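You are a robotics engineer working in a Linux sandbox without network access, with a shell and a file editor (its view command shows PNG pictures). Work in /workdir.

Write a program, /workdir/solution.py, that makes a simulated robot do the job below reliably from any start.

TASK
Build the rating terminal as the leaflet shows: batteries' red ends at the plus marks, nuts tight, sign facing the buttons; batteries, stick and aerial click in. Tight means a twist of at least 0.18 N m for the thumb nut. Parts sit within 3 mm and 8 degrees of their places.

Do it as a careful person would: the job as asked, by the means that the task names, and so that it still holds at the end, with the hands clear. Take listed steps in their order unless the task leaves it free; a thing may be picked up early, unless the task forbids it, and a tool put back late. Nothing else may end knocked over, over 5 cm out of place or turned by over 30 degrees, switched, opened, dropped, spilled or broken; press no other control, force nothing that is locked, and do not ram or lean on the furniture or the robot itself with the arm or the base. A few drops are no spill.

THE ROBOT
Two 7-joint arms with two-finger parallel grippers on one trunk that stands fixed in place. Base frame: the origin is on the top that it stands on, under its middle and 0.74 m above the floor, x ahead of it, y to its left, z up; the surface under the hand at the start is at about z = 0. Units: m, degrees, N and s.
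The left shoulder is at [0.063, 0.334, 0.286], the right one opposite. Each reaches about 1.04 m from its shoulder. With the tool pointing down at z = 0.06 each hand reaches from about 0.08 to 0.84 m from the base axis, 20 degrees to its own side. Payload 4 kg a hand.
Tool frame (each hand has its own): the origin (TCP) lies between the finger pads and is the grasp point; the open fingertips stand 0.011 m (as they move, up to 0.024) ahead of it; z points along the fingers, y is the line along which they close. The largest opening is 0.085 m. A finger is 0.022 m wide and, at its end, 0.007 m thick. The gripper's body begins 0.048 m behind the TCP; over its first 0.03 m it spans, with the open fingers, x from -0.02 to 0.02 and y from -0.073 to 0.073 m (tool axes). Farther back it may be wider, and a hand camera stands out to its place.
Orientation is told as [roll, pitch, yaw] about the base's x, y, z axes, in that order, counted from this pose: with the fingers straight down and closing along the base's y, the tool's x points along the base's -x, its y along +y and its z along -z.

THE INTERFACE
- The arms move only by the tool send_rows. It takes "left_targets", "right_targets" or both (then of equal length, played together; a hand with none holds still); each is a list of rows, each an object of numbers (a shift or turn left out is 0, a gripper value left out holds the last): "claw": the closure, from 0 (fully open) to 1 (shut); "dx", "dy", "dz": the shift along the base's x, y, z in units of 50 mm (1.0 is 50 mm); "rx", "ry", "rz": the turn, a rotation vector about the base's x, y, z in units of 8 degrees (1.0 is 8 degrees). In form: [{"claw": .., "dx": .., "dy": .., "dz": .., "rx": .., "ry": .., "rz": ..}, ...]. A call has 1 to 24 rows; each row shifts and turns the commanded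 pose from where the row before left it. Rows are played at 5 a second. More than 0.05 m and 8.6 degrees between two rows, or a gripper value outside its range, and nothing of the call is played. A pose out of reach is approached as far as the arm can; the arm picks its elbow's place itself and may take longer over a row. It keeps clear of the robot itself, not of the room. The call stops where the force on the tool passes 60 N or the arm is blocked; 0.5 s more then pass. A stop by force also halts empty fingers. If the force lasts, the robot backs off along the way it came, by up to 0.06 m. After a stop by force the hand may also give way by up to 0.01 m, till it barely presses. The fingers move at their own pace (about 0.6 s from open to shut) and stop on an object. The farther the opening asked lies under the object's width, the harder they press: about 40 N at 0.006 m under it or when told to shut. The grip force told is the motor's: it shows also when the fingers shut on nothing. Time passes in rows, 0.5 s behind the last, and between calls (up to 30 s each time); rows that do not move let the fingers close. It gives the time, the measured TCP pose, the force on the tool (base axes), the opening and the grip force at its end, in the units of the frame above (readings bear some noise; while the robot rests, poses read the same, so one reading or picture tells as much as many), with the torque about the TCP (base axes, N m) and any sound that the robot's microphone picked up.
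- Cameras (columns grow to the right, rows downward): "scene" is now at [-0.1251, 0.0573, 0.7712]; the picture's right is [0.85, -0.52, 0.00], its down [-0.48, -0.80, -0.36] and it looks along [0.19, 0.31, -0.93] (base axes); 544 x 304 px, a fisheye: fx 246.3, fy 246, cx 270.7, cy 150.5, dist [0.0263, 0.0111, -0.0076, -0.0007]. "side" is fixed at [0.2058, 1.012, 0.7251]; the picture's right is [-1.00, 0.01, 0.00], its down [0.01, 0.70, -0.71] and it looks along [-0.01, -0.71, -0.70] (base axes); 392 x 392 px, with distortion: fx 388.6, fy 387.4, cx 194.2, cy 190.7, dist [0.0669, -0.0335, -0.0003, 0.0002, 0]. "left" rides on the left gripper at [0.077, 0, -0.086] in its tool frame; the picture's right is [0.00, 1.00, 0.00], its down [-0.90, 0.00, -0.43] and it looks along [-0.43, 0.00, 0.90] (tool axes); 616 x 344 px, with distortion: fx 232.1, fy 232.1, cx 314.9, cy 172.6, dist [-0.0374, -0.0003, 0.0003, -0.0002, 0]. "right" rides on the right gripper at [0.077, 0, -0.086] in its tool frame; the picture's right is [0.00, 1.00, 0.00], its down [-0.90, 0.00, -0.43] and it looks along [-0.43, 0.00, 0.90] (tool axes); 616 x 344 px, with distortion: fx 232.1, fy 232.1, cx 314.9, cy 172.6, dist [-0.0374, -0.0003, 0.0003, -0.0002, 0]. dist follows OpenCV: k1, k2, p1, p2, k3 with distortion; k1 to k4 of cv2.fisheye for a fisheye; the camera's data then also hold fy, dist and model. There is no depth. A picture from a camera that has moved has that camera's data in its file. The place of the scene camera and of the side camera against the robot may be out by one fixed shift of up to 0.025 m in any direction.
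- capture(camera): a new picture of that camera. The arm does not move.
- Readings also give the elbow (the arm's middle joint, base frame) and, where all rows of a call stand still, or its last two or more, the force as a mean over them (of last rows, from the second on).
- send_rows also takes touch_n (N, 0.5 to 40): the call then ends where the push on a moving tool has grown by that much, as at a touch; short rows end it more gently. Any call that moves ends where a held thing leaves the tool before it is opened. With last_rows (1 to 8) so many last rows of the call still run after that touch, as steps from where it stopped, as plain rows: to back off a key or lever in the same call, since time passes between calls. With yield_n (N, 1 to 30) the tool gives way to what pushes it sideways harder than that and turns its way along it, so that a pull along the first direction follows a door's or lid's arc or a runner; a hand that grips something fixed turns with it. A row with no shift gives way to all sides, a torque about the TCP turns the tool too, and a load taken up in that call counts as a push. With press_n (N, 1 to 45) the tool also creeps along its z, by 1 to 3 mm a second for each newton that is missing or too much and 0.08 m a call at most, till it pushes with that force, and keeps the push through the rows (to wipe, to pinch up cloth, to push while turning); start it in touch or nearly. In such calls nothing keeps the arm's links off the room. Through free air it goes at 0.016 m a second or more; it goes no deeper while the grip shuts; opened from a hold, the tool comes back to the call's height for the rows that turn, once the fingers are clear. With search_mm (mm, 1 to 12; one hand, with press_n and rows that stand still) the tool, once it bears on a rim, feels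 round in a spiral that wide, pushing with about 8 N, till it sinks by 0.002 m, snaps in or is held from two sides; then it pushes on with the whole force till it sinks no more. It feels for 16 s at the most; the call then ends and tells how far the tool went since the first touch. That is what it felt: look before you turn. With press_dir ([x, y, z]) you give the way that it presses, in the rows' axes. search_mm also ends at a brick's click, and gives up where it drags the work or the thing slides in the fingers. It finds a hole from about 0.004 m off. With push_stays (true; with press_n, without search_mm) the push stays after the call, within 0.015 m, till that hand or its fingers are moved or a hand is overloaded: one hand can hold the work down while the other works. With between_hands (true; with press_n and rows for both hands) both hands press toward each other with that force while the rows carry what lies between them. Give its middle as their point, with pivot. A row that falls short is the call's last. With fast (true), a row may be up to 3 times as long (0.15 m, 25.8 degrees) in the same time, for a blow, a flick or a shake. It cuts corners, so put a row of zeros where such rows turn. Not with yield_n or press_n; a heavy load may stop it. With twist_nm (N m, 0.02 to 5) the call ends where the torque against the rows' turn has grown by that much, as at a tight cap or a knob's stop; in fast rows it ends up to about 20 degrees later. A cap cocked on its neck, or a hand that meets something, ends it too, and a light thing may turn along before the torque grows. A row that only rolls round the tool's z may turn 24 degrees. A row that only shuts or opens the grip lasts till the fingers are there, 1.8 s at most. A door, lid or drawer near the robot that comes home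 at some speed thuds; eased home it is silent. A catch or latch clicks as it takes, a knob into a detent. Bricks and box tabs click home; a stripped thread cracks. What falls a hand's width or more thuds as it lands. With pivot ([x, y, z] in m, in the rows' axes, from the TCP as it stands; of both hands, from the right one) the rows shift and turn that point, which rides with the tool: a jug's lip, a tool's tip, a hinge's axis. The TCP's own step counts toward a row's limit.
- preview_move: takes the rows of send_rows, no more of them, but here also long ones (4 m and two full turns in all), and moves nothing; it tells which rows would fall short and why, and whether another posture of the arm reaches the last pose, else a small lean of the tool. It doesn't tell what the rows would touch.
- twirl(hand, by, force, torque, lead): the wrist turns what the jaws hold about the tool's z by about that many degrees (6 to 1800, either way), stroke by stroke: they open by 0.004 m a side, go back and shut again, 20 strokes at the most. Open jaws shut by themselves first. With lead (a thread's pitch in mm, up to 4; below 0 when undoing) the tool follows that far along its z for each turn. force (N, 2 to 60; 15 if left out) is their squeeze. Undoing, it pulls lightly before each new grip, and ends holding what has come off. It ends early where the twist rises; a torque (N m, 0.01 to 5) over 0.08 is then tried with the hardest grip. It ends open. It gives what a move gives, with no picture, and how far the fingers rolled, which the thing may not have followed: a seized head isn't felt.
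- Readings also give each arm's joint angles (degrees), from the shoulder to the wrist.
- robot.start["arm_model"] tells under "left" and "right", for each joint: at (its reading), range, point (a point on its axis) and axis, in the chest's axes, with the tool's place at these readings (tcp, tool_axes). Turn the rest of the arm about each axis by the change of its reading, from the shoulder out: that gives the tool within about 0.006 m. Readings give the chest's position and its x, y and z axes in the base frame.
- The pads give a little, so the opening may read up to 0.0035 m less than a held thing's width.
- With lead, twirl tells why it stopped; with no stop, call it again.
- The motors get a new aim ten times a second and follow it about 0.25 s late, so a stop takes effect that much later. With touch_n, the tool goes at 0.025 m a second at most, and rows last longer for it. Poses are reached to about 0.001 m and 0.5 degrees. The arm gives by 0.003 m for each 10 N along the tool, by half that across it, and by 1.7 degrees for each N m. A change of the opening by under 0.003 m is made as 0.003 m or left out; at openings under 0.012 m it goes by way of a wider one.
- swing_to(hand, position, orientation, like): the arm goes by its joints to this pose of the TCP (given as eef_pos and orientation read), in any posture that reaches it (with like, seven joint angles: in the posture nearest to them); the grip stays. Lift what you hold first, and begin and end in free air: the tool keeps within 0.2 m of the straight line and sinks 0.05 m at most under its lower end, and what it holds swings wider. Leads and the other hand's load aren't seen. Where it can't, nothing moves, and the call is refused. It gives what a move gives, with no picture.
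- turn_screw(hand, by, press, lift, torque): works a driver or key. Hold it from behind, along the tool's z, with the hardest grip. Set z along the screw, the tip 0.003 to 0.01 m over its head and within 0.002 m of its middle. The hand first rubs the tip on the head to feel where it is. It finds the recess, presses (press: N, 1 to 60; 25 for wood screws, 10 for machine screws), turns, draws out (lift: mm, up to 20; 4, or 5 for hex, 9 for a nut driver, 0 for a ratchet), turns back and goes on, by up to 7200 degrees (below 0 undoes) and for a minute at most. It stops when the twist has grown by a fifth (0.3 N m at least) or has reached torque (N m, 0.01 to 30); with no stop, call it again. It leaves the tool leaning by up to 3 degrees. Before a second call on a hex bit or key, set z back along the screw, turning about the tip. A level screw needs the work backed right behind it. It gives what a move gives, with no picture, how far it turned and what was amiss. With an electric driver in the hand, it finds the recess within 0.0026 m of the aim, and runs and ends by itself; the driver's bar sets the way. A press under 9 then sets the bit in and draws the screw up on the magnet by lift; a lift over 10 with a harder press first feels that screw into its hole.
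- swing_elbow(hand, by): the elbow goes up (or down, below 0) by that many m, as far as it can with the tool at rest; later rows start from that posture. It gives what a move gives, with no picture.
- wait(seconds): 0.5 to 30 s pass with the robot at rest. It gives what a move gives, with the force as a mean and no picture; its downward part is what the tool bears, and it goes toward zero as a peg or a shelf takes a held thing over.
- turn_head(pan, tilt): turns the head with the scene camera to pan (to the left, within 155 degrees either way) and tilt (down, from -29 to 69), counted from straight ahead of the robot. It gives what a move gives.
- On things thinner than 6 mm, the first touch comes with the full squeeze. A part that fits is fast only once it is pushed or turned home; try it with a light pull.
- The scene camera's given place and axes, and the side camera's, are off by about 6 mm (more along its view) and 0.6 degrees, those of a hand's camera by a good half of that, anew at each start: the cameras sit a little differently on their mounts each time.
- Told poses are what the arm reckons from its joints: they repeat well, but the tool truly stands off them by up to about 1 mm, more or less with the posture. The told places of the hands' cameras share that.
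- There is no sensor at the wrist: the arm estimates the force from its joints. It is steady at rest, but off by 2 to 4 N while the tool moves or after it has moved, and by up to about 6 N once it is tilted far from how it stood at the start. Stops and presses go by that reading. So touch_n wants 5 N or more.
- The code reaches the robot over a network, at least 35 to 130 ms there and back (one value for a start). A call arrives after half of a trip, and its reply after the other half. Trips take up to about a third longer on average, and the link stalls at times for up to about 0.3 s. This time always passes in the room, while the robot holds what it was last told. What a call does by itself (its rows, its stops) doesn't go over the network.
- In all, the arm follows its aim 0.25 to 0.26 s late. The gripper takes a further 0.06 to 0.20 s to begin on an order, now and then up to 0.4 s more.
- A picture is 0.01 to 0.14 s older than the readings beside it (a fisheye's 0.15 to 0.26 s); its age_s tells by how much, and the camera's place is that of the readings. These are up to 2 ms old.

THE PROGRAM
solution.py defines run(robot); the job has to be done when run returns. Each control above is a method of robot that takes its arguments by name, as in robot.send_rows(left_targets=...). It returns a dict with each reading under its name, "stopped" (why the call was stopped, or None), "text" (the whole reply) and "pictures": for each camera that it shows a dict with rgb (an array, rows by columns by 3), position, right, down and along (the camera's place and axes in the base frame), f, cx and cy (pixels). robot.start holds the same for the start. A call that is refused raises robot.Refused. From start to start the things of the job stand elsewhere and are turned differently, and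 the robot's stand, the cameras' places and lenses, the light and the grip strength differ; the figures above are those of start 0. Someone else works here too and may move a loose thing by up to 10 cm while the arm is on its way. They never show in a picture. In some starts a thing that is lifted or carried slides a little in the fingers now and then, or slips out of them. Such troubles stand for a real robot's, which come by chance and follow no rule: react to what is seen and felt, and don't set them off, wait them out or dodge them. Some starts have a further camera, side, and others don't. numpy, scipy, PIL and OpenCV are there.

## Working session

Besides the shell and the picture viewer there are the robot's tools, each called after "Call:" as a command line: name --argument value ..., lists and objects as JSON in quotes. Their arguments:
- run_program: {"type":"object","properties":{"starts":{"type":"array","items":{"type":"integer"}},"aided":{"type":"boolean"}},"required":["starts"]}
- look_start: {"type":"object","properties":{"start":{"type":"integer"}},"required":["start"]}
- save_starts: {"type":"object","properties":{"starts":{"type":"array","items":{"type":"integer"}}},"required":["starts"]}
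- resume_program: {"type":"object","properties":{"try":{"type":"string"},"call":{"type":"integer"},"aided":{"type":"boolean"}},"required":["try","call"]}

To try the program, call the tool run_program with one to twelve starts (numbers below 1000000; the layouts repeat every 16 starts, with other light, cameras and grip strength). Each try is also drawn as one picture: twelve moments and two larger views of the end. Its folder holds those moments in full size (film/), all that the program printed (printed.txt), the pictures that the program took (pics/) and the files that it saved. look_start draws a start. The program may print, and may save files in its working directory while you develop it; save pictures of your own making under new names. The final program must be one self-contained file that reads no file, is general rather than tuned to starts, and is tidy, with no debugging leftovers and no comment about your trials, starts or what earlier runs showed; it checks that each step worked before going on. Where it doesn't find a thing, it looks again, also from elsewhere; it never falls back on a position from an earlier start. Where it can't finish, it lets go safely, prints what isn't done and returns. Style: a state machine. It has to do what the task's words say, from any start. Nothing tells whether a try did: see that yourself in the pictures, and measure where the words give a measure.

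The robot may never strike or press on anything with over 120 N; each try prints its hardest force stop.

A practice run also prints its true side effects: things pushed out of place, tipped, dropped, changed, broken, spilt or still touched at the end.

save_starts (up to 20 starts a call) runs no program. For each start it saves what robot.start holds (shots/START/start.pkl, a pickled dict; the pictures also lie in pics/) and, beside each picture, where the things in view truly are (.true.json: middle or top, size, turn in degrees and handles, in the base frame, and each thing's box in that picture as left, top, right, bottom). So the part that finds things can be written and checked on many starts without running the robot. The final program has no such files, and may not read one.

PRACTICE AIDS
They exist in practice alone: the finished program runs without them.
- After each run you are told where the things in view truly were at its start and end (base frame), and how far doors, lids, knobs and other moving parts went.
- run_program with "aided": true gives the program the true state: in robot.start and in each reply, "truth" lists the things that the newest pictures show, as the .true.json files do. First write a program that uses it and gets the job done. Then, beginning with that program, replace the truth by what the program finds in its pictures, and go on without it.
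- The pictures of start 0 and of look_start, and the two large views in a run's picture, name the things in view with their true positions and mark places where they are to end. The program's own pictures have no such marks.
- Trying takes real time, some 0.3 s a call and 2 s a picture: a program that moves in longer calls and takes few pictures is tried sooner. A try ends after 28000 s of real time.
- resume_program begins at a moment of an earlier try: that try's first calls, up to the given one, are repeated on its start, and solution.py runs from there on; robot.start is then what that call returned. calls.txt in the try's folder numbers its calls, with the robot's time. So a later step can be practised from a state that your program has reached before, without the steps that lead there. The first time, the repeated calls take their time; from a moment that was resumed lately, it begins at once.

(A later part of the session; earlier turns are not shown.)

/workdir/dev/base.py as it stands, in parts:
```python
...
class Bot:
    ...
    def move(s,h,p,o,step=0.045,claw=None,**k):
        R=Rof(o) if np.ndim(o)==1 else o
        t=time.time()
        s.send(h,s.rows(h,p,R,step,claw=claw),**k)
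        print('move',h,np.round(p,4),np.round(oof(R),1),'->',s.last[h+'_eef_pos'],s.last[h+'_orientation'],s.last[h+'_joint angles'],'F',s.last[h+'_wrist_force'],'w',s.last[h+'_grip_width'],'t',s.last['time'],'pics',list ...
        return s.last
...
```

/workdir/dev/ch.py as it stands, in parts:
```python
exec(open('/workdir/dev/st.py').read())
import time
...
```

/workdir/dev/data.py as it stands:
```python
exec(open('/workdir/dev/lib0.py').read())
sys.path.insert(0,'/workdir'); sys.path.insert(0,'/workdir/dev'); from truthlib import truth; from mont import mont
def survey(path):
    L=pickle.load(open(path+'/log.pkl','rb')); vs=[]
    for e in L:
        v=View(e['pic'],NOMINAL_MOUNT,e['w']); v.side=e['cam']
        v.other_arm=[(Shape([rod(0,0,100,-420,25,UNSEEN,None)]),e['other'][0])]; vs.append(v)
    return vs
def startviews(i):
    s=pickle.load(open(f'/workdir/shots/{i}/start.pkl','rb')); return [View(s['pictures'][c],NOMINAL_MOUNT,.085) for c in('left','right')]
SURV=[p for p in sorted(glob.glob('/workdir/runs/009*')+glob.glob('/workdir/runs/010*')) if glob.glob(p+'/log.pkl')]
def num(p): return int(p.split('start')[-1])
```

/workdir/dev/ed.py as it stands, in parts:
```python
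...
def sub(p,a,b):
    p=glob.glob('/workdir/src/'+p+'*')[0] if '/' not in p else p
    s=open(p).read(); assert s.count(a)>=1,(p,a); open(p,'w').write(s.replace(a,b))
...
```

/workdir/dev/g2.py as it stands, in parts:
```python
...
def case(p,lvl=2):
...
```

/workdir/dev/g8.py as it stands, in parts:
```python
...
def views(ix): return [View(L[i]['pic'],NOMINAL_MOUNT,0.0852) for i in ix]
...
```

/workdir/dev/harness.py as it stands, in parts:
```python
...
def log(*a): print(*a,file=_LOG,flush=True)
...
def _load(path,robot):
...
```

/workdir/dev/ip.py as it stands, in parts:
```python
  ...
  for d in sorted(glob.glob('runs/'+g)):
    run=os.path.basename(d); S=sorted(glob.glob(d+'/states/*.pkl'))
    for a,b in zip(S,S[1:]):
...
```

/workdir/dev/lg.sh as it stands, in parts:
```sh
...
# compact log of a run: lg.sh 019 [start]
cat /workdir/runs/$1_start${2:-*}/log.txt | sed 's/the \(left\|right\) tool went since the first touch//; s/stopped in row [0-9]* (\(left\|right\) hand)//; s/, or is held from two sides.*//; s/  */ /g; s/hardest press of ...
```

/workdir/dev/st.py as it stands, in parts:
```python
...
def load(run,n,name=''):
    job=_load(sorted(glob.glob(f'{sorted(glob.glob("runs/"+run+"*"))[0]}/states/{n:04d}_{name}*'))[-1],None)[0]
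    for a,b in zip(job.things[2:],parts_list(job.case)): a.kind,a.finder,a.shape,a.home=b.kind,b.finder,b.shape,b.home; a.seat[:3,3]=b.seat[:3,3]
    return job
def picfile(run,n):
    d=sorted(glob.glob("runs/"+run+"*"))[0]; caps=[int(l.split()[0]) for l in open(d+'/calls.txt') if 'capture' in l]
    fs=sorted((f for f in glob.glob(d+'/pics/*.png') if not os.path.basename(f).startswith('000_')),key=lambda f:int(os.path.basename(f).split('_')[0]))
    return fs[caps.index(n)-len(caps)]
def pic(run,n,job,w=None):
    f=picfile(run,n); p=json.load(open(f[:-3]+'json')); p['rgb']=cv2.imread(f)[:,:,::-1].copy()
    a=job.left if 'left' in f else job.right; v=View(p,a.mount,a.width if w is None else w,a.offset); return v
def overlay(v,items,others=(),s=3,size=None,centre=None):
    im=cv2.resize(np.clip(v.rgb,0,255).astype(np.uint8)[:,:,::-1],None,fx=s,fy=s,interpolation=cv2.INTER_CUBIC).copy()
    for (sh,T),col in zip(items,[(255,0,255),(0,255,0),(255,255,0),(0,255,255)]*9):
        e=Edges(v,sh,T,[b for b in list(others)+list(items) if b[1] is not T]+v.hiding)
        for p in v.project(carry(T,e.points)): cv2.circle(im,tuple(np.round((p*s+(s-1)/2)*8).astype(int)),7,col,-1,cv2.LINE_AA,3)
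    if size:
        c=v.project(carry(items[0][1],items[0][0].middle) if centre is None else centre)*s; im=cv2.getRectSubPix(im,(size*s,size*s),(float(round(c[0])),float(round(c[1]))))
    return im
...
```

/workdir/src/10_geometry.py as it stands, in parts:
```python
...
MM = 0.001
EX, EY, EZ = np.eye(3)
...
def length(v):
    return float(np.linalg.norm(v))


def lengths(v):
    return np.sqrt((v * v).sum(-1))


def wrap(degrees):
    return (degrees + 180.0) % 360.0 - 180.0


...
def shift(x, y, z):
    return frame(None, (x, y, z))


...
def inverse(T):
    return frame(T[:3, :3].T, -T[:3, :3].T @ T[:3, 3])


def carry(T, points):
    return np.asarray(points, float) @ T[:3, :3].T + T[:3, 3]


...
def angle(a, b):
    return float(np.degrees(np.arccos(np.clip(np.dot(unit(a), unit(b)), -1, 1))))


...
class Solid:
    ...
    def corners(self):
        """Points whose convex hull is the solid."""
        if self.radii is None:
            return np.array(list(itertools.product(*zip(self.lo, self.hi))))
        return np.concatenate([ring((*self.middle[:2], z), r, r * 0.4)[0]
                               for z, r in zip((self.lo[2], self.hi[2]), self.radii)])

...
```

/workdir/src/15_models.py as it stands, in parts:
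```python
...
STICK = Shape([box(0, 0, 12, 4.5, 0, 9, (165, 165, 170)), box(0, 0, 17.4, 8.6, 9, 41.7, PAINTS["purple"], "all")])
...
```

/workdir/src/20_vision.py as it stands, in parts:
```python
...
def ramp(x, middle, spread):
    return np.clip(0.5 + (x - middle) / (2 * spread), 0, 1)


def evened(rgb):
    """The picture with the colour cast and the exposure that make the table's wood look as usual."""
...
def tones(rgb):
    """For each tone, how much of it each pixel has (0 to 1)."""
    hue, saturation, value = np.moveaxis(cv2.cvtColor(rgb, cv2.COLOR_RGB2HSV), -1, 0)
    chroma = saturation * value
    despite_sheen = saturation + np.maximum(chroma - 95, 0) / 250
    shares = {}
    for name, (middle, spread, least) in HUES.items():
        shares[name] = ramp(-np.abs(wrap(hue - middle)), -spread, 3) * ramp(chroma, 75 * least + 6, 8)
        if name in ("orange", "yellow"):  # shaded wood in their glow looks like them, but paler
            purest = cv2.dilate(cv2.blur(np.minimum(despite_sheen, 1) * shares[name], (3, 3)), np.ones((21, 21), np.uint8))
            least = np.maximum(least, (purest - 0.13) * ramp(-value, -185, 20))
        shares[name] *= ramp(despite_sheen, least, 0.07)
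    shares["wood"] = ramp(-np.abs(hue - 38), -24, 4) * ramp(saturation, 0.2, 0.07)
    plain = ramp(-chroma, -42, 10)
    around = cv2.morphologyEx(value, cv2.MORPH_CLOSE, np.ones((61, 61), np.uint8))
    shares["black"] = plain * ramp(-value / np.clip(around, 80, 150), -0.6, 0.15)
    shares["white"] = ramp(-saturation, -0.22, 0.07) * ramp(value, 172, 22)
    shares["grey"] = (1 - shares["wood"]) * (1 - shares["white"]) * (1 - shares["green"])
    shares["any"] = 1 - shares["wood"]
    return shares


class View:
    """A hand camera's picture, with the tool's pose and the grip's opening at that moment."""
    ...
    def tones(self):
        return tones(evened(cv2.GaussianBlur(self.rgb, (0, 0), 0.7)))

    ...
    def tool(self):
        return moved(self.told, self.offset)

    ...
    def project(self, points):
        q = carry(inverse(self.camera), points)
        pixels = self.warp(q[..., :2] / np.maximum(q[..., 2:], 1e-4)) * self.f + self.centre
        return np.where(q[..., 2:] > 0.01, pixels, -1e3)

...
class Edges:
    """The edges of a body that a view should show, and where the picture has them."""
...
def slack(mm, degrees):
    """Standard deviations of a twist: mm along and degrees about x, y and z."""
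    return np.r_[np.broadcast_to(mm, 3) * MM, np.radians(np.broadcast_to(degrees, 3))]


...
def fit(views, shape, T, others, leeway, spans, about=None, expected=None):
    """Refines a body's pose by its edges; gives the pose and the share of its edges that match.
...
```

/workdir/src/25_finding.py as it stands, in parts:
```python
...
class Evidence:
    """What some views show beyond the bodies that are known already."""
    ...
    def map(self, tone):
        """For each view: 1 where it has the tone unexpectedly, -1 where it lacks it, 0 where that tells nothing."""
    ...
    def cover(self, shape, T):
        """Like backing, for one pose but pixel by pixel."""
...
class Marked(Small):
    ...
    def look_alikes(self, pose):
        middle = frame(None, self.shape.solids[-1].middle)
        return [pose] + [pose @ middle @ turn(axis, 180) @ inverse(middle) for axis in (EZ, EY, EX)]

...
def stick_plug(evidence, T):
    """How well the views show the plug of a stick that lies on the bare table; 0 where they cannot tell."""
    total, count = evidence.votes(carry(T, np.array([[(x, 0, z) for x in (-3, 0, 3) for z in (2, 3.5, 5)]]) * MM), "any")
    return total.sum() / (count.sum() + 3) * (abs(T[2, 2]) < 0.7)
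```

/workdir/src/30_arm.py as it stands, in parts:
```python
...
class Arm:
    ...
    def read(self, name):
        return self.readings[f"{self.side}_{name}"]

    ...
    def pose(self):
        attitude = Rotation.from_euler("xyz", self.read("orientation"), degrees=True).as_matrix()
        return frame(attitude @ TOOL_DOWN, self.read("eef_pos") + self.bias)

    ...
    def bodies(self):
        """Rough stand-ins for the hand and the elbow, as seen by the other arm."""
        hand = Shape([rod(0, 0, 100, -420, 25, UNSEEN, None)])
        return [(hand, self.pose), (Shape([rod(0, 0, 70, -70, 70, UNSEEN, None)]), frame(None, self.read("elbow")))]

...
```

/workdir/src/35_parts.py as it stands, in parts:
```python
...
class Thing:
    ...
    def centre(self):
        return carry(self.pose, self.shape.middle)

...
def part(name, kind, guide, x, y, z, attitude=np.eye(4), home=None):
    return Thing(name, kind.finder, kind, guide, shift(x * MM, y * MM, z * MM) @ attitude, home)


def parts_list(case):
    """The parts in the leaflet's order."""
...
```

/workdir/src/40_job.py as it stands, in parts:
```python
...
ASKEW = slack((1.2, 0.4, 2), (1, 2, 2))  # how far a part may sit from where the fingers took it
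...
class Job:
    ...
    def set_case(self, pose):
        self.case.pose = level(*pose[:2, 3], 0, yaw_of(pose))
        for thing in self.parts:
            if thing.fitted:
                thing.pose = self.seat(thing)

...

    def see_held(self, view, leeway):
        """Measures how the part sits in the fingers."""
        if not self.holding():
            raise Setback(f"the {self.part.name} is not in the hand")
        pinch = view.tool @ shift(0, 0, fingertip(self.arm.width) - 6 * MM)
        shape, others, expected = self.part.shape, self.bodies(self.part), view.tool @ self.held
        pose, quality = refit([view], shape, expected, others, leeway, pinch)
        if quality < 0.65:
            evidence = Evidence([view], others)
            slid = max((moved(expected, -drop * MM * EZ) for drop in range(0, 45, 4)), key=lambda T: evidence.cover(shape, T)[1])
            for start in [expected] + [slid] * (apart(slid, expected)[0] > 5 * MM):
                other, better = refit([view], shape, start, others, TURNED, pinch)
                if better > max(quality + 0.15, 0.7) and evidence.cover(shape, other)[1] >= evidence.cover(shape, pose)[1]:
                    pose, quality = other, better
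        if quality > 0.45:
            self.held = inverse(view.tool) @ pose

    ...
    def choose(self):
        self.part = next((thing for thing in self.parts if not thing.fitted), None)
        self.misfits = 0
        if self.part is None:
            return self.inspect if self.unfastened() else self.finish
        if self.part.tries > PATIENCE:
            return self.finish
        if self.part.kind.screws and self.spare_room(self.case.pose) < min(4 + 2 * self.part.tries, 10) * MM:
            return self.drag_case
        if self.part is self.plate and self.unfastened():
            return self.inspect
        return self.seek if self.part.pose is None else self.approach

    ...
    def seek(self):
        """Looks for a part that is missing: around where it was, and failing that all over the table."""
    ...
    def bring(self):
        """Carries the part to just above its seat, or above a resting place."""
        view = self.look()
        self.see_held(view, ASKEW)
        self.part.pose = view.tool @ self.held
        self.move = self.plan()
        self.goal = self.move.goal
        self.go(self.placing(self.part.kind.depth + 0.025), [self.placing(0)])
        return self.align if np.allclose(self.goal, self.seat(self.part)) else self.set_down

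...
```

```bash
cd /workdir; cat > dev/hd.py <<'E'
# replay of see_held over recorded runs: hd.py tag k nproc
import sys; A=sys.argv[:]
exec(open('/workdir/dev/st.py').read())
refit=_refit
def seqs(pats):
    for d in sorted(d for p in pats for d in glob.glob(f'runs/{p}_start*')):
        run=os.path.basename(d); S=sorted(os.path.basename(s)[:-4] for s in glob.glob(d+'/states/*.pkl'))
        caps=[int(l.split()[0]) for l in open(d+'/calls.txt') if 'capture' in l]
        if not S or int(S[0][:4])>5: continue
        for i,s in enumerate(S):
            if s.endswith('pick') and i+2<len(S) and S[i+1].endswith('align') and S[i+2].endswith('insert'):
                a,b,c=(int(x[:4]) for x in S[i:i+3]); yield run,a,b,c,[n for n in caps if a<n<=c]
def exact(run,n,name):
    return _load(f'runs/{run}/states/{n:04d}_{name}.pkl',None)[0]
def fresh(job):
    for a,b in zip(job.things[2:],parts_list(job.case)): a.kind,a.finder,a.shape,a.home=b.kind,b.finder,b.shape,b.home
    return job
def pic2(run,n,job):
    d='runs/'+run; caps=[int(l.split()[0]) for l in open(d+'/calls.txt') if 'capture' in l]
    fs=sorted((f for f in glob.glob(d+'/pics/*.png') if not os.path.basename(f).startswith('000_')),key=lambda f:int(os.path.basename(f).split('_')[0]))
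    f=fs[caps.index(n)-len(caps)]; p=json.load(open(f[:-3]+'json')); p['rgb']=cv2.imread(f)[:,:,::-1].copy()
    v=View(p,job.arm.mount,job.arm.width,job.arm.offset); return v
if len(A)>3:
    out=[]
    for k,(run,a,b,c,ns) in enumerate(seqs(os.environ.get('R','032 034 037').split())):
        if k%int(A[3])!=int(A[2]): continue
        j0=fresh(exact(run,a,'pick')); job=fresh(exact(run,b,'align')); j2=fresh(exact(run,c,'insert'))
        if os.environ.get('P') and os.environ['P'] not in job.part.name: continue
        job.held=inverse(j0.move.hold.tool); H=[job.held]
        for i,n in enumerate(ns):
            v=pic2(run,n,job)
            if n>b+1: job.set_case(j2.case.pose)
            job.see_held(v,slack((2.5, 0.4, 0.5), (1, 1, 2)) if i==0 else ASKEW); H.append(job.held)
        out.append((run,a,b,c,ns,job.part.name,H,j2.held))
    pickle.dump(out,open(f'/tmp/hd_{A[1]}_{A[2]}.pk','wb'))
E
time (python3 dev/hd.py old 0 2 & python3 dev/hd.py old 1 2; wait)
```

```text
real	4m6.044s
user	7m40.212s
sys	0m4.484s
```

```bash
cd /workdir; cat > dev/hs.py <<'E'
import sys; A=sys.argv[:]
exec(open('/workdir/dev/st.py').read())
import collections
P={t.name:t for t in parts_list(None)}
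for tag in A[1:]:
    R=sorted((r for f in glob.glob(f'/tmp/hd_{tag}_*.pk') for r in pickle.load(open(f,'rb'))),key=lambda r:r[:2])
    st=collections.defaultdict(list)
    for run,a,b,c,ns,name,H,fin in R:
        sh=P[name].shape; foot=sh.corners[sh.corners[:,2]<sh.corners[:,2].min()+.001].mean(0) if name!='battery' else sh.middle
        D=np.array([carry(h,foot)-carry(H[0],foot) for h in H[1:]])*1e3; J=np.diff(D,axis=0)
        an=[angle(h[:3,2],H[0][:3,2]) for h in H[1:]]
        st[name.split()[-1]].append(np.r_[np.abs(D[-1]),lengths(J).max(),an[-1]])
        if lengths(J).max()>1.2 or length(D[-1])>2: print(run,a,name,ns,np.round(D[:,0],1),np.round(D[:,2],1),np.round(an))
    for k,v in st.items(): v=np.array(v); print(tag,k,len(v),'med',np.median(v,0),'90',np.percentile(v,90,axis=0),'max',v.max(0))
E
python3 dev/hs.py old
```

```text
032_start10 399 green button [406, 409, 412, 414, 416] [ 1.2  1.4  1.4 -0.6  1.2] [ 0.   0.1  0.2 -1.1  0.2] [1. 2. 2. 3. 1.]
032_start10 529 thumb nut [537, 540, 546, 548, 550] [2.1 2.3 2.3 2.4 2.4] [0.1 0.2 0.3 0.3 0.3] [0. 1. 1. 2. 2.]
032_start14 94 battery [101, 104, 108, 110] [-0.5 -0.6 -1.6 -1.9] [ 0.   0.1 -1.2 -1.9] [0. 0. 4. 5.]
032_start14 202 switch board [209, 212, 215, 217] [-0.3 -0.4  0.3  0.2] [0.1 0.3 2.2 2.3] [0. 0. 0. 0.]
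032_start14 506 memory stick [513, 516, 519, 521] [ 0.2  0.5  0.7 -2. ] [-0.   0.1  0.2  5.5] [1. 1. 2. 4.]
032_start17 128 battery [135, 138, 141, 143] [ 0.   0.  -0.9 -1.2] [ 0.   0.  -1.3 -1.9] [0. 0. 2. 3.]
032_start41 302 orange button [309, 312, 316, 318] [0.7 1.3 1.8 1.9] [-0.2 -0.3 -0.6 -0.7] [1. 2. 3. 4.]
032_start41 332 yellow button [339, 342, 345, 347] [1.3 1.8 2.1 2.1] [0.  0.3 0.4 0.4] [2. 3. 4. 4.]
032_start42 559 aerial [566, 569, 572, 574] [-1.1 -0.6 -0.5 -0.4] [-0.   1.1  0.6  1.3] [0. 0. 1. 1.]
032_start42 596 sign [603, 606, 612, 614] [0.6 0.5 0.4 2.3] [0.  0.2 0.3 1. ] [1. 0. 0. 2.]
032_start44 324 orange button [331, 334, 337, 339] [1.  0.6 0.4 1.3] [ 0.2  0.1 -0.   0.9] [1. 1. 1. 3.]
032_start45 342 teal button [349, 352, 355, 357] [1.1 1.1 1.2 0.1] [ 0.   0.2  0.2 -0.4] [1. 1. 1. 1.]
032_start45 895 sign [902, 905, 908, 910, 912] [0.4 2.1 2.7 4.6 2.9] [0.  0.9 0.9 1.5 0.8] [1. 2. 2. 3. 2.]
032_start9 128 battery [135, 138, 141, 143] [-1.1 -1.1 -1.8 -1.9] [-0.   0.3 -0.7 -0.6] [0. 1. 2. 3.]
032_start9 537 memory stick [544, 547, 552, 554, 556] [2.3 1.4 1.3 1.  0.5] [ 0.  -0.8 -1.2 -1.3 -1.6] [0. 0. 0. 0. 1.]
032_start9 612 sign [619, 622, 626, 628] [ 0.2 -0.4  0.4 -0.4] [ 0.  -0.   0.2 -0.2] [1. 2. 0. 1.]
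034_start19 292 yellow button [299, 302, 305, 308] [1.5 1.8 2.6 2.2] [-0.2 -0.3 -0.1 -0.2] [2. 2. 4. 3.]
034_start20 267 orange button [274, 277, 280, 283] [0.4 0.8 1.1 1.6] [-0.   0.2  0.1  0.4] [1. 2. 3. 4.]
034_start20 1055 memory stick [1062, 1065, 1072, 1075] [1.3 0.5 0.5 0.5] [-0.  -0.2  0.2  0.2] [1. 2. 2. 2.]
034_start20 1205 aerial [1212, 1215, 1220, 1223] [-2.3 -1.3 -1.3 -1.4] [-0.1  1.4  1.5  1.9] [1. 2. 2. 1.]
034_start20 1753 sign [1760, 1763, 1767, 1770] [ -0.8 -12.6 -13.3 -13.4] [ 0.  11.5 11.7 11.9] [0. 0. 0. 0.]
034_start21 710 memory stick [717, 720, 725, 728, 731] [1.4 0.2 0.6 0.5 1.1] [ 0.  -0.8 -1.4 -1.4 -0.2] [1. 1. 1. 1. 1.]
034_start21 1198 aerial [1205, 1208, 1213, 1216] [0.  0.6 0.5 0.5] [-0.   1.1  1.3  1.4] [0. 0. 1. 1.]
034_start24 580 face plate [587, 590, 597, 600] [-0.5 -0.4  0.1  0.2] [ 0.  -0.   3.3  4.6] [0. 0. 1. 1.]
034_start24 879 memory stick [888, 891, 894, 897, 900] [ 0.3  0.6  1.  -2.9 -1.6] [-0.   0.   0.3  5.9  5.2] [1. 1. 2. 0. 3.]
034_start24 1181 memory stick [1188, 1191, 1194, 1197] [-0.4  0.1  0.3 -0.5] [ 0.  -0.8 -0.7  0.3] [0. 2. 2. 1.]
037_start48 136 battery [143, 146, 149, 152] [ 0.5  0.3  0.3 -0.1] [ 0.  -0.1  0.1 -1.1] [1. 1. 0. 3.]
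037_start48 335 orange button [342, 345, 348, 351] [ 0.1  0.5 -0.6 -1.1] [-0.   0.1 -0.4 -0.8] [1. 2. 0. 1.]
037_start48 672 sign [679, 682, 685, 688] [0.6 0.8 1.1 2.2] [0.  0.2 0.3 0.6] [1. 1. 1. 2.]
037_start49 234 red button [241, 244, 247, 250] [-0.2  0.4  1.2  1.2] [-0.2 -0.3  1.3  1.3] [1. 2. 1. 1.]
037_start50 832 memory stick [839, 842, 848, 851, 854] [-0.2  0.   0.1 -0.   1.4] [ 0.  -0.6 -0.2 -0.6  0.2] [0. 1. 1. 1. 3.]
037_start50 911 sign [918, 921, 924, 927] [0.8 0.7 1.  1.6] [ 0.   0.  -0.1 -0.1] [1. 2. 0. 1.]
037_start51 396 face plate [403, 406, 409, 412] [-0.7 -0.7  0.5  0.6] [0.1 0.2 4.1 4.3] [0. 0. 1. 1.]
037_start51 868 aerial [875, 878, 881, 884] [ 0.3 -0.4 -0.6 -0.6] [ 0.  -1.2 -1.1 -0.9] [0. 0. 1. 1.]
037_start52 322 yellow button [333, 336, 339, 342] [2.2 2.3 2.3 3.1] [0.  0.1 0.1 0.4] [0. 1. 1. 3.]
037_start53 552 memory stick [559, 562, 565, 568, 570] [-0.7 -1.3 -0.8 -4.8 -4.7] [-0.  -0.  -0.6  6.8  6.6] [0. 1. 0. 3. 3.]
037_start53 677 memory stick [684, 687, 690, 693] [-0.9 -1.  -0.6 -4.6] [-0.   0.2 -0.4 15.8] [0. 0. 1. 8.]
037_start53 748 sign [755, 758, 763, 766] [ 0.2 -0.6 -1.  -1.3] [ 0.  -0.2 -0.2  1. ] [1. 1. 1. 2.]
037_start54 585 memory stick [592, 595, 601, 604, 606] [0.  0.1 0.  5.4 8. ] [ 0.  -0.4 -0.  14.5 15.5] [0. 1. 0. 3. 5.]
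037_start55 655 memory stick [662, 665, 670, 673, 675] [-0.6 -0.9 -0.4 -4.5 -4.5] [ 0.   0.1 -0.5  7.   6.9] [0. 0. 1. 4. 3.]
old battery 61 med [0.63 0.35 0.44 0.65 2.23] 90 [1.32 0.61 1.14 1.05 3.83] max [1.95 0.93 1.93 1.66 7.24]
old board 20 med [0.22 0.04 0.26 0.16 0.4 ] 90 [0.83 0.08 0.99 0.64 0.7 ] max [1.02 0.14 2.33 2.09 1.07]
old button 99 med [0.8  0.23 0.23 0.6  1.46] 90 [1.63 0.66 0.61 1.03 2.78] max [3.06 1.31 1.26 2.36 4.18]
old plate 20 med [0.26 0.05 0.19 0.18 0.36] 90 [0.62 0.17 1.17 0.6  0.52] max [0.85 0.33 4.57 4.08 0.85]
old nut 39 med [0.23 0.04 0.08 0.11 0.88] 90 [0.77 0.1  0.24 0.22 1.74] max [2.38 0.16 0.31 0.31 2.21]
old stick 27 med [0.91 0.36 0.37 1.05 1.93] 90 [4.57 0.88 6.72 8.41 3.64] max [ 8.04  2.47 15.78 16.83  7.53]
old aerial 21 med [0.47 0.06 0.32 0.34 0.86] 90 [1.11 0.21 1.34 1.24 2.58] max [1.44 0.37 1.93 1.84 2.76]
old sign 13 med [1.32 0.28 0.41 1.23 0.64] 90 [2.75 0.96 1.03 2.35 2.13] max [13.42  1.05 11.94 16.41  2.32]
```

```bash
cd /workdir; cat > /tmp/v3.py <<'E'
import sys; sys.argv=sys.argv[:1]
exec(open('/workdir/dev/hd.py').read())
R=sorted((r for f in glob.glob('/tmp/hd_old_*.pk') for r in pickle.load(open(f,'rb'))),key=lambda r:r[:2])
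ims=[]
for run,a,b,c,ns,name,H,fin in R:
    if 'stick' not in name: continue
    job=fresh(exact(run,b,'align')); v=pic2(run,ns[-2] if len(ns)>4 else ns[-1],job); T=v.tool@H[2]
    e=evened(cv2.GaussianBlur(v.rgb,(0,0),.7)); hsv=cv2.cvtColor(e,cv2.COLOR_RGB2HSV)
    p=v.project(carry(T,(0,0,.0417))).round().astype(int); h,s,val=hsv[p[1],p[0]]
    print(run,a,'top h%.0f s%.2f v%.0f c%.0f'%(h,s,val,s*val),'cover',np.round(Evidence([v],job.bodies(job.part)).cover(STICK,T),2))
    cc=tuple(map(float,v.project(carry(T,STICK.middle))))
    im=cv2.getRectSubPix(np.clip(255*(v.rgb/255)**.7,0,255).astype(np.uint8)[:,:,::-1].copy(),(44,100),cc); m=cv2.getRectSubPix(v.tones['purple'].astype(np.float32),(44,100),cc)
    ims.append(cv2.resize(np.hstack([im,np.dstack([(m*255).astype(np.uint8)]*3)]),None,fx=2,fy=2,interpolation=cv2.INTER_CUBIC))
while len(ims)%7: ims.append(ims[0]*0)
cv2.imwrite('/tmp/a.png',np.vstack([np.hstack(ims[i:i+7]) for i in range(0,len(ims),7)]))
E
python3 /tmp/v3.py
```

```text
032_start14 506 top h284 s0.92 v23 c22 cover [  0.46 389.13]
032_start17 563 top h261 s0.82 v40 c32 cover [  0.26 237.51]
032_start42 526 top h272 s0.91 v22 c20 cover [  0.33 275.8 ]
032_start44 587 top h267 s0.98 v13 c13 cover [ 0.04 32.47]
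032_start45 832 top h268 s0.27 v72 c20 cover [-0.01 -4.5 ]
032_start9 537 top h270 s0.93 v37 c35 cover [  0.52 491.29]
034_start19 631 top h276 s0.87 v24 c21 cover [-0.01 -8.74]
034_start19 732 top h272 s0.84 v25 c21 cover [ -0.09 -78.01]
034_start20 1055 top h268 s0.92 v45 c41 cover [  0.33 220.68]
034_start20 1140 top h268 s0.96 v47 c45 cover [  0.58 411.46]
034_start21 662 top h304 s0.97 v17 c16 cover [  0.16 141.39]
034_start21 710 top h300 s0.89 v16 c14 cover [  0.18 138.16]
034_start21 1009 top h324 s0.72 v23 c17 cover [  0.29 284.26]
034_start24 879 top h271 s0.95 v32 c30 cover [  0.45 339.82]
034_start24 984 top h269 s0.67 v42 c28 cover [ 0.13 93.4 ]
034_start24 1181 top h274 s0.63 v58 c36 cover [  0.52 785.74]
037_start48 604 top h300 s0.07 v78 c6 cover [ -0.11 -95.66]
037_start49 568 top h271 s0.63 v38 c24 cover [ 0.11 89.42]
037_start50 832 top h270 s0.84 v22 c19 cover [  0.13 124.93]
037_start51 542 top h267 s0.91 v27 c24 cover [  0.4  336.52]
037_start51 829 top h266 s0.88 v25 c22 cover [  0.36 297.2 ]
037_start52 542 top h281 s0.57 v35 c20 cover [ 0.06 64.35]
037_start53 552 top h264 s0.98 v25 c24 cover [  0.42 357.79]
037_start53 677 top h266 s0.91 v25 c22 cover [  0.29 270.27]
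037_start54 585 top h284 s0.85 v28 c24 cover [  0.14 146.07]
037_start55 655 top h271 s0.95 v29 c28 cover [  0.33 294.14]
037_start55 774 top h279 s0.82 v69 c56 cover [  0.54 578.34]
```

View /tmp/a.png

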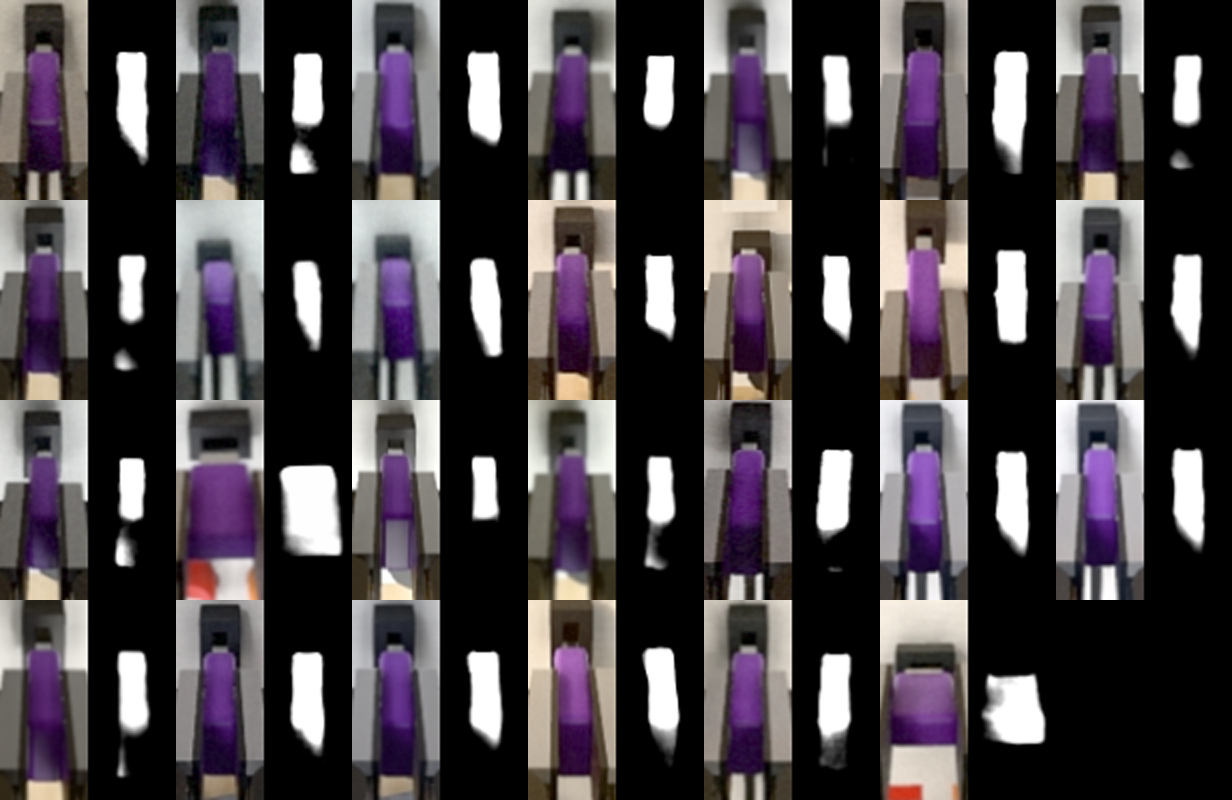

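```bash
cd /workdir; cat > /tmp/v4.py <<'E'
exec(open('/workdir/dev/st.py').read())
run='037_start54'; job=load(run,695); t=job.part; print(t.name,t.centre*1e3,angle(t.pose[:3,2],EZ),job.arm.side)
ims=[]
for n in (647,668,674,681,689,703,706,709,712,715):
    v=pic(run,n,job,.04); c=v.project(t.centre if n>690 else np.array([.2825,-.0337,.051]) if n<680 else (v.tool@shift(0,0,.015))[:3,3])
    im=cv2.getRectSubPix(v.rgb.astype(np.uint8)[:,:,::-1].copy(),(100,100),tuple(map(float,c))); im=cv2.resize(im,(300,300),interpolation=cv2.INTER_CUBIC); cv2.putText(im,str(n),(5,20),0,.7,(0,0,255),2); ims.append(im)
cv2.imwrite('/tmp/a.png',np.vstack([np.hstack(ims[i:i+5]) for i in range(0,len(ims),5)]))
E
python3 /tmp/v4.py
```

```text
memory stick [300.27 268.11  12.03] 0.4799143710684268 right
```

View /tmp/a.png

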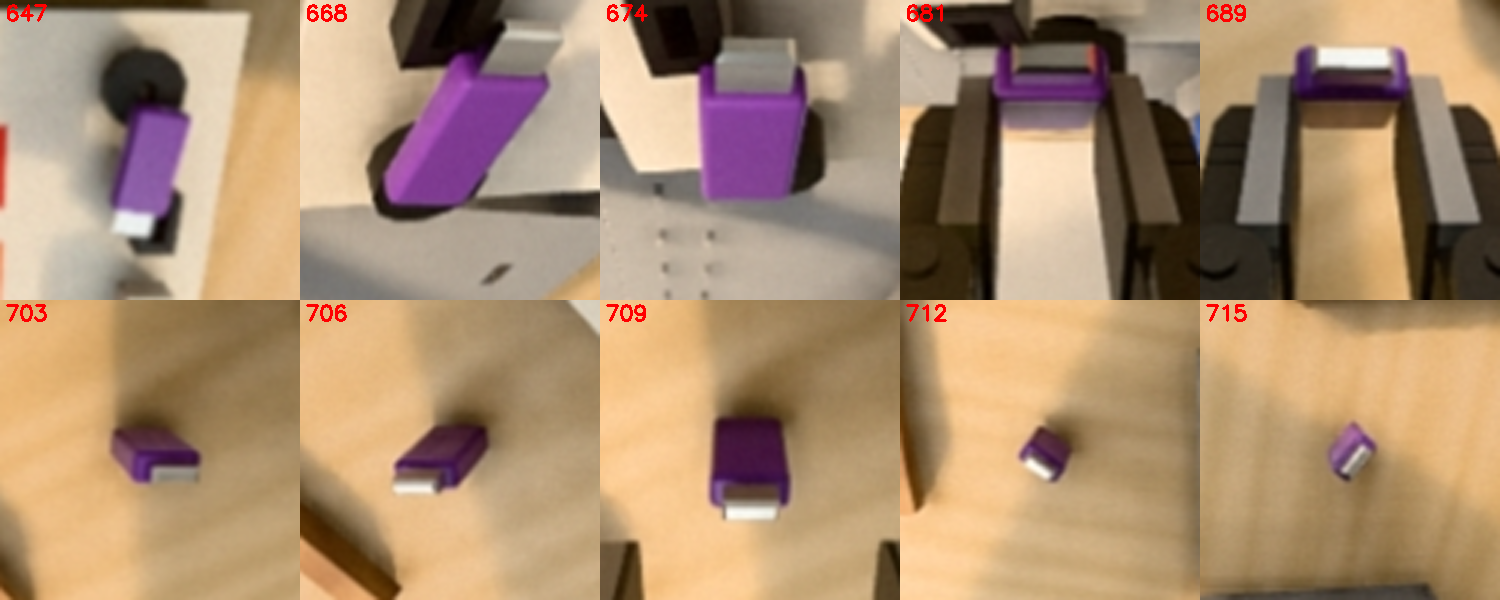

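```bash
cd /workdir; cp -r src /tmp/src_bak8; cat dev/ed.py; cat > /tmp/e1.py <<'E'
exec(open('/workdir/dev/ed.py').read())
sub('20','''        shares[name] = ramp(-np.abs(wrap(hue - middle)), -spread, 3) * ramp(chroma, 75 * least + 6, 8)
''','''        vivid = ramp(chroma, 75 * least + 6, 8)
        if name == "purple":  # it gets very dark between the fingers
            vivid = np.maximum(vivid, ramp(chroma, 10, 4) * ramp(saturation, 0.65, 0.1))
        shares[name] = ramp(-np.abs(wrap(hue - middle)), -spread, 3) * vivid
''')
sub('40','''    def see_held(self, view, leeway):
        """Measures how the part sits in the fingers."""
''','''    def see_held(self, view, leeway, close=False):
        """Measures how the part sits in the fingers. Close over its seat, whose edges mislead, it only follows small shifts."""
''')
sub('40','''        pose, quality = refit([view], shape, expected, others, leeway, pinch)
        if quality < 0.65:
''','''        if close:
            pose, quality = fit([view], shape, expected, others, leeway / 2, (3, 3, 2, 2, 1.5), pinch)
        else:
            pose, quality = refit([view], shape, expected, others, leeway, pinch)
        if quality < 0.65 and not close:
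''')
sub('40','''            self.see_held(view, ASKEW)
            if self.misfits >= 3:''','''            self.see_held(view, ASKEW, close=height < 5 * MM)
            if self.misfits >= 3:''')
E
python3 /tmp/e1.py; sed -i 's/if i==0 else ASKEW)/if i==0 else ASKEW,*[True]*(n>b+1))/' dev/hd.py; time (python3 dev/hd.py new 0 2 & python3 dev/hd.py new 1 2; wait); python3 dev/hs.py new
```

```text
import glob
def sub(p,a,b):
    p=glob.glob('/workdir/src/'+p+'*')[0] if '/' not in p else p
    s=open(p).read(); assert s.count(a)>=1,(p,a); open(p,'w').write(s.replace(a,b))
def cut(p,a,b,new=''):
    f=glob.glob('/workdir/src/'+p+'*')[0]; s=open(f).read(); i=s.index(a); j=s.index(b,i); open(f,'w').write(s[:i]+new+s[j:])
032_start10 529 thumb nut [537, 540, 546, 548, 550] [2.1 2.3 2.3 2.4 2.4] [0.1 0.2 0.3 0.3 0.3] [0. 1. 1. 2. 2.]
032_start14 94 battery [101, 104, 108, 110] [-0.5 -0.6 -1.6 -1.9] [ 0.   0.1 -1.2 -1.8] [0. 0. 4. 5.]
032_start14 202 switch board [209, 212, 215, 217] [-0.3 -0.4  0.3  0.2] [0.1 0.3 2.2 2.3] [0. 0. 0. 0.]
032_start17 128 battery [135, 138, 141, 143] [ 0.   0.  -0.9 -1.1] [ 0.   0.  -1.3 -1.7] [0. 0. 2. 2.]
032_start17 160 battery [167, 170, 174, 176] [-1.5 -1.5 -2.  -2.1] [-0.   0.   0.  -0.1] [0. 1. 4. 4.]
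032_start41 332 yellow button [339, 342, 345, 347] [1.3 1.8 2.1 2.1] [0.  0.3 0.4 0.4] [2. 3. 4. 4.]
032_start42 559 aerial [566, 569, 572, 574] [-1.1 -0.6 -0.5 -0.4] [-0.   1.1  0.6  0.6] [0. 0. 1. 1.]
032_start45 895 sign [902, 905, 908, 910, 912] [0.4 2.1 2.7 2.8 2.7] [0.  0.9 0.9 0.9 0.9] [1. 2. 2. 2. 2.]
032_start9 128 battery [135, 138, 141, 143] [-1.1 -1.1 -1.8 -1.8] [-0.   0.3 -0.7 -0.7] [0. 1. 2. 2.]
032_start9 537 memory stick [544, 547, 552, 554, 556] [2.3 1.4 1.3 1.1 0.9] [ 0.  -0.8 -1.2 -1.3 -1.3] [0. 0. 0. 0. 0.]
032_start9 612 sign [619, 622, 626, 628] [ 0.2 -0.4  0.4 -0.2] [ 0.  -0.   0.2 -0.1] [1. 2. 0. 0.]
034_start19 292 yellow button [299, 302, 305, 308] [1.5 1.8 2.6 2.4] [-0.2 -0.3 -0.1 -0.2] [2. 2. 4. 3.]
034_start20 1055 memory stick [1062, 1065, 1072, 1075] [1.3 0.5 0.5 0.5] [-0.  -0.2  0.2  0.2] [1. 2. 2. 2.]
034_start20 1205 aerial [1212, 1215, 1220, 1223] [-2.3 -1.3 -1.3 -1.3] [-0.1  1.4  1.5  1.6] [1. 2. 2. 2.]
034_start20 1753 sign [1760, 1763, 1767, 1770] [ -0.8 -12.6 -13.3 -13.3] [ 0.  11.5 11.7 11.8] [0. 0. 0. 0.]
034_start21 710 memory stick [717, 720, 725, 728, 731] [1.4 0.2 0.6 0.5 0.6] [ 0.  -0.8 -1.4 -1.4 -1.4] [1. 1. 1. 1. 1.]
034_start21 1198 aerial [1205, 1208, 1213, 1216] [0.  0.6 0.5 0.5] [-0.   1.1  1.3  1.4] [0. 0. 1. 1.]
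034_start24 580 face plate [587, 590, 597, 600] [-0.5 -0.4  0.1  0.2] [ 0.  -0.   3.3  4.4] [0. 0. 1. 1.]
037_start48 335 orange button [342, 345, 348, 351] [ 0.1  0.5 -0.6 -0.9] [-0.   0.1 -0.4 -0.7] [1. 2. 0. 1.]
037_start49 234 red button [241, 244, 247, 250] [-0.2  0.4  1.2  1.2] [-0.2 -0.3  1.3  1.3] [1. 2. 1. 1.]
037_start50 911 sign [918, 921, 924, 927] [0.8 0.7 1.  1.2] [ 0.   0.  -0.1 -0. ] [1. 2. 0. 1.]
037_start51 396 face plate [403, 406, 409, 412] [-0.7 -0.7  0.5  0.6] [0.1 0.2 4.1 4.2] [0. 0. 1. 1.]
037_start51 868 aerial [875, 878, 881, 884] [ 0.3 -0.4 -0.6 -0.6] [ 0.  -1.2 -1.1 -1. ] [0. 0. 1. 1.]
037_start52 322 yellow button [333, 336, 339, 342] [2.2 2.3 2.3 2.9] [0.  0.1 0.1 0.3] [0. 1. 1. 2.]
new battery 61 med [0.67 0.22 0.33 0.51 2.08] 90 [1.3  0.48 0.69 0.97 3.51] max [2.07 0.71 1.79 1.66 5.29]
new board 20 med [0.27 0.04 0.24 0.15 0.39] 90 [0.86 0.07 1.   0.64 0.67] max [1.04 0.14 2.29 2.09 1.06]
new button 99 med [0.84 0.18 0.21 0.52 1.45] 90 [1.52 0.55 0.52 0.9  2.76] max [2.94 1.17 1.33 1.85 4.15]
new plate 20 med [0.29 0.06 0.17 0.18 0.36] 90 [0.64 0.19 1.16 0.6  0.52] max [0.86 0.33 4.43 4.08 0.85]
new nut 39 med [0.23 0.04 0.07 0.1  0.86] 90 [0.77 0.09 0.23 0.22 1.65] max [2.38 0.17 0.3  0.31 2.09]
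new stick 27 med [0.61 0.11 0.31 0.66 1.33] 90 [1.02 0.3  1.29 1.22 2.21] max [1.42 0.92 1.41 1.68 2.66]
new aerial 21 med [0.45 0.05 0.32 0.34 0.82] 90 [1.12 0.16 1.   1.24 2.27] max [1.29 0.34 1.62 1.84 2.67]
new sign 13 med [1.05 0.14 0.31 0.74 0.58] 90 [2.5  0.81 0.8  2.29 1.55] max [13.3   0.94 11.83 16.41  2.11]
real	2m17.442s
user	4m2.081s
sys	0m3.769s
```

```bash
cd /workdir; cat > /tmp/v5.py <<'E'
import sys; sys.argv=sys.argv[:1]
exec(open('/workdir/dev/hd.py').read())
def plug2(evidence,T):
    tally = np.zeros(2)
    for view in evidence.views:
        edges = Edges(view, STICK, T, evidence.known + view.hiding)
        edges.weights, edges.crease = 1.0 * (edges.points[:, 2] < 8 * MM), np.ones_like(edges.crease)
        edges.seek(T, 2)
        tally += edges.tally(T)
    return (2 * tally[0] - tally[1]) / (tally[1] + 6)
ims=[];k=0
for d in sorted(glob.glob('runs/03[1-7]_start*')):
    run=os.path.basename(d)
    L=open(d+'/log.txt').read().split('\n'); name=None
    for l in L:
        if ' approach ' in l or ' seek ' in l: name=l.split('] ')[1].split(' ',1)[1].strip()
        if '] pick' in l and name=='memory stick':
            n=int(l[1:].split()[0])
            try: job=fresh(exact(run,n,'pick'))
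            except Exception as e: print(run,n,'x'); continue
            t=job.part; ev=Evidence(job.views,job.bodies(t)); P=t.finder.look_alikes(t.pose)
            tip=angle(t.pose[:3,2],EZ)
            print(k,run,n,'tip %.0f z %.0f'%(tip,t.centre[2]*1e3),np.array([stick_plug(ev,T) for T in P[::2]]),np.array([plug2(ev,T) for T in P[::2]]))
            if tip>20:
                im=overlay(job.views[-1],[(STICK,t.pose)],job.bodies(t),s=2,size=90); cv2.putText(im,str(k),(5,20),0,.7,(0,0,255),2); ims.append(im)
            k+=1
while len(ims)%7: ims.append(ims[0]*0)
cv2.imwrite('/tmp/a.png',np.vstack([np.hstack(ims[i:i+7]) for i in range(0,len(ims),7)]))
E
python3 /tmp/v5.py
```

```text
0 031_start11 551 tip 1 z 25 [0. 0.] [0.   0.15]
1 031_start14 509 tip 0 z 25 [0. 0.] [ 0.   -0.45]
2 031_start17 524 tip 0 z 25 [0. 0.] [0.   0.17]
3 031_start18 506 tip 0 z 25 [0. 0.] [ 0.   -0.53]
4 031_start29 657 tip 0 z 24 [0. 0.] [0.   0.25]
5 031_start38 619 tip 0 z 25 [0. 0.] [ 0.   -0.27]
6 032_start10 588 tip 1 z 25 [0. 0.] [ 0.   -0.33]
7 032_start10 678 tip 90 z 21 [ 0.   -0.66] [ 0.11 -0.1 ]
8 032_start14 506 tip 0 z 24 [0. 0.] [ 0.   -0.65]
9 032_start17 563 tip 1 z 25 [0. 0.] [0.   0.52]
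10 032_start42 526 tip 0 z 24 [0. 0.] [ 0.   -0.61]
11 032_start44 587 tip 0 z 24 [0. 0.] [ 0.  -0.7]
12 032_start45 832 tip 1 z 25 [0. 0.] [ 0.   -0.18]
13 032_start9 537 tip 2 z 25 [0. 0.] [ 0.   -0.07]
14 033_start19 623 tip 0 z 25 [0. 0.] [ 0.   -0.61]
15 033_start19 660 tip 90 z 4 [-0.75  0.86] [0.11 0.33]
16 033_start19 688 tip 90 z 4 [ 0.86 -0.79] [ 0.59 -0.18]
17 033_start19 713 tip 91 z 3 [ 0.86 -0.86] [ 0.6  -0.02]
18 033_start19 744 tip 90 z 8 [ 0.62 -0.76] [ 0.58 -0.27]
19 033_start19 795 tip 90 z 8 [-0.26 -0.48] [ 0.66 -0.49]
20 033_start19 822 tip 91 z 8 [0.86 0.32] [ 0.5  -0.47]
21 033_start19 891 tip 1 z 59 [0. 0.] [ 0.   -0.53]
22 033_start20 704 tip 1 z 25 [0. 0.] [ 0.  -0.2]
23 033_start20 737 tip 90 z 8 [0.   0.72] [-0.14  0.55]
24 033_start20 763 tip 90 z 9 [ 0.65 -0.72] [ 0.67 -0.54]
25 033_start20 836 tip 90 z 9 [ 0.81 -0.72] [ 0.63 -0.26]
26 033_start21 614 tip 1 z 25 [0. 0.] [ 0.   -0.09]
27 033_start24 569 tip 1 z 24 [0. 0.] [ 0.  -0.6]
28 033_start24 601 tip 90 z 9 [ 0.53 -0.8 ] [ 0.64 -0.45]
29 034_start19 551 tip 0 z 24 [0. 0.] [ 0.   -0.53]
30 034_start19 601 tip 91 z 8 [0.85 0.2 ] [ 0.23 -0.17]
31 034_start19 631 tip 1 z 21 [ 0. -0.] [ 0.5  -0.44]
32 034_start19 676 tip 89 z 4 [ 0.81 -0.79] [ 0.61 -0.58]
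33 034_start19 705 tip 90 z 4 [ 0.84 -0.75] [0.67 0.05]
34 034_start19 732 tip 0 z 21 [0. 0.] [ 0.1  -0.45]
35 034_start20 902 tip 2 z 25 [0. 0.] [ 0.   -0.07]
36 034_start20 968 tip 89 z 16 [0. 0.] [ 0.65 -0.01]
37 034_start20 995 tip 90 z 4 [ 0.86 -0.7 ] [ 0.65 -0.35]
38 034_start20 1023 tip 89 z 4 [ 0.86 -0.22] [ 0.58 -0.58]
39 034_start20 1055 tip 0 z 21 [0. 0.] [ 0.   -0.48]
40 034_start20 1106 tip 91 z 15 [0. 0.] [ 0.37 -0.23]
41 034_start20 1140 tip 0 z 20 [0. 0.] [-0.05 -0.66]
42 034_start21 578 tip 2 z 25 [0. 0.] [ 0.   -0.04]
43 034_start21 632 tip 90 z 43 [-0.04  0.  ] [ 0.69 -0.36]
44 034_start21 662 tip 1 z 21 [0. 0.] [ 0.   -0.17]
45 034_start21 710 tip 1 z 33 [0. 0.] [ 0.25 -0.39]
46 034_start21 1009 tip 1 z 21 [0. 0.] [ 0.33 -0.43]
47 034_start24 748 tip 1 z 24 [0. 0.] [ 0.   -0.51]
48 034_start24 820 tip 89 z 3 [0.86 0.  ] [ 0.61 -0.35]
49 034_start24 847 tip 89 z 3 [0.86 0.28] [ 0.27 -0.53]
50 034_start24 879 tip 1 z 21 [0. 0.] [ 0.   -0.62]
51 034_start24 924 tip 90 z 8 [-0.37 -0.51] [ 0.56 -0.04]
52 034_start24 957 tip 90 z 9 [ 0.86 -0.03] [ 0.24 -0.7 ]
53 034_start24 984 tip 0 z 21 [0. 0.] [ 0.4  -0.59]
54 034_start24 1055 tip 88 z 16 [0. 0.] [0.52 0.09]
55 034_start24 1098 tip 91 z 3 [ 0.86 -0.49] [ 0.42 -0.11]
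56 034_start24 1152 tip 90 z 4 [ 0.86 -0.57] [ 0.59 -0.37]
57 034_start24 1181 tip 0 z 21 [0. 0.] [ 0.38 -0.53]
58 037_start48 604 tip 1 z 24 [0. 0.] [0.   0.02]
59 037_start49 568 tip 1 z 25 [0. 0.] [ 0.   -0.27]
60 037_start50 832 tip 0 z 24 [0. 0.] [ 0.  -0.5]
61 037_start51 542 tip 0 z 24 [0. 0.] [ 0.   -0.62]
62 037_start51 591 tip 89 z 38 [ 0.   -0.22] [0.36 0.03]
63 037_start51 627 tip 90 z 4 [ 0.9  -0.75] [ 0.41 -0.24]
64 037_start51 689 tip 90 z 4 [ 0.9 -0.9] [ 0.65 -0.29]
65 037_start51 722 tip 90 z 4 [ 0.9  -0.75] [ 0.49 -0.32]
66 037_start51 764 tip 90 z 4 [ 0.9 -0.9] [ 0.64 -0.39]
67 037_start51 796 tip 90 z 4 [0.9  0.04] [ 0.57 -0.61]
68 037_start51 829 tip 0 z 21 [0. 0.] [-0.2  -0.35]
69 037_start52 542 tip 1 z 25 [0. 0.] [0.   0.24]
70 037_start53 552 tip 2 z 25 [0. 0.] [ 0.   -0.05]
71 037_start53 609 tip 90 z 4 [ 0.86 -0.75] [ 0.67 -0.14]
72 037_start53 650 tip 90 z 4 [0.75 0.22] [ 0.4  -0.69]
73 037_start53 677 tip 0 z 21 [0. 0.] [ 0.25 -0.57]
74 037_start54 585 tip 1 z 25 [0. 0.] [ 0.   -0.29]
75 037_start54 674 tip 92 z 51 [0. 0.] [-0.04  0.76]
76 037_start55 655 tip 0 z 24 [0. 0.] [ 0.  -0.6]
77 037_start55 774 tip 0 z 21 [0. 0.] [0.   0.18]
```

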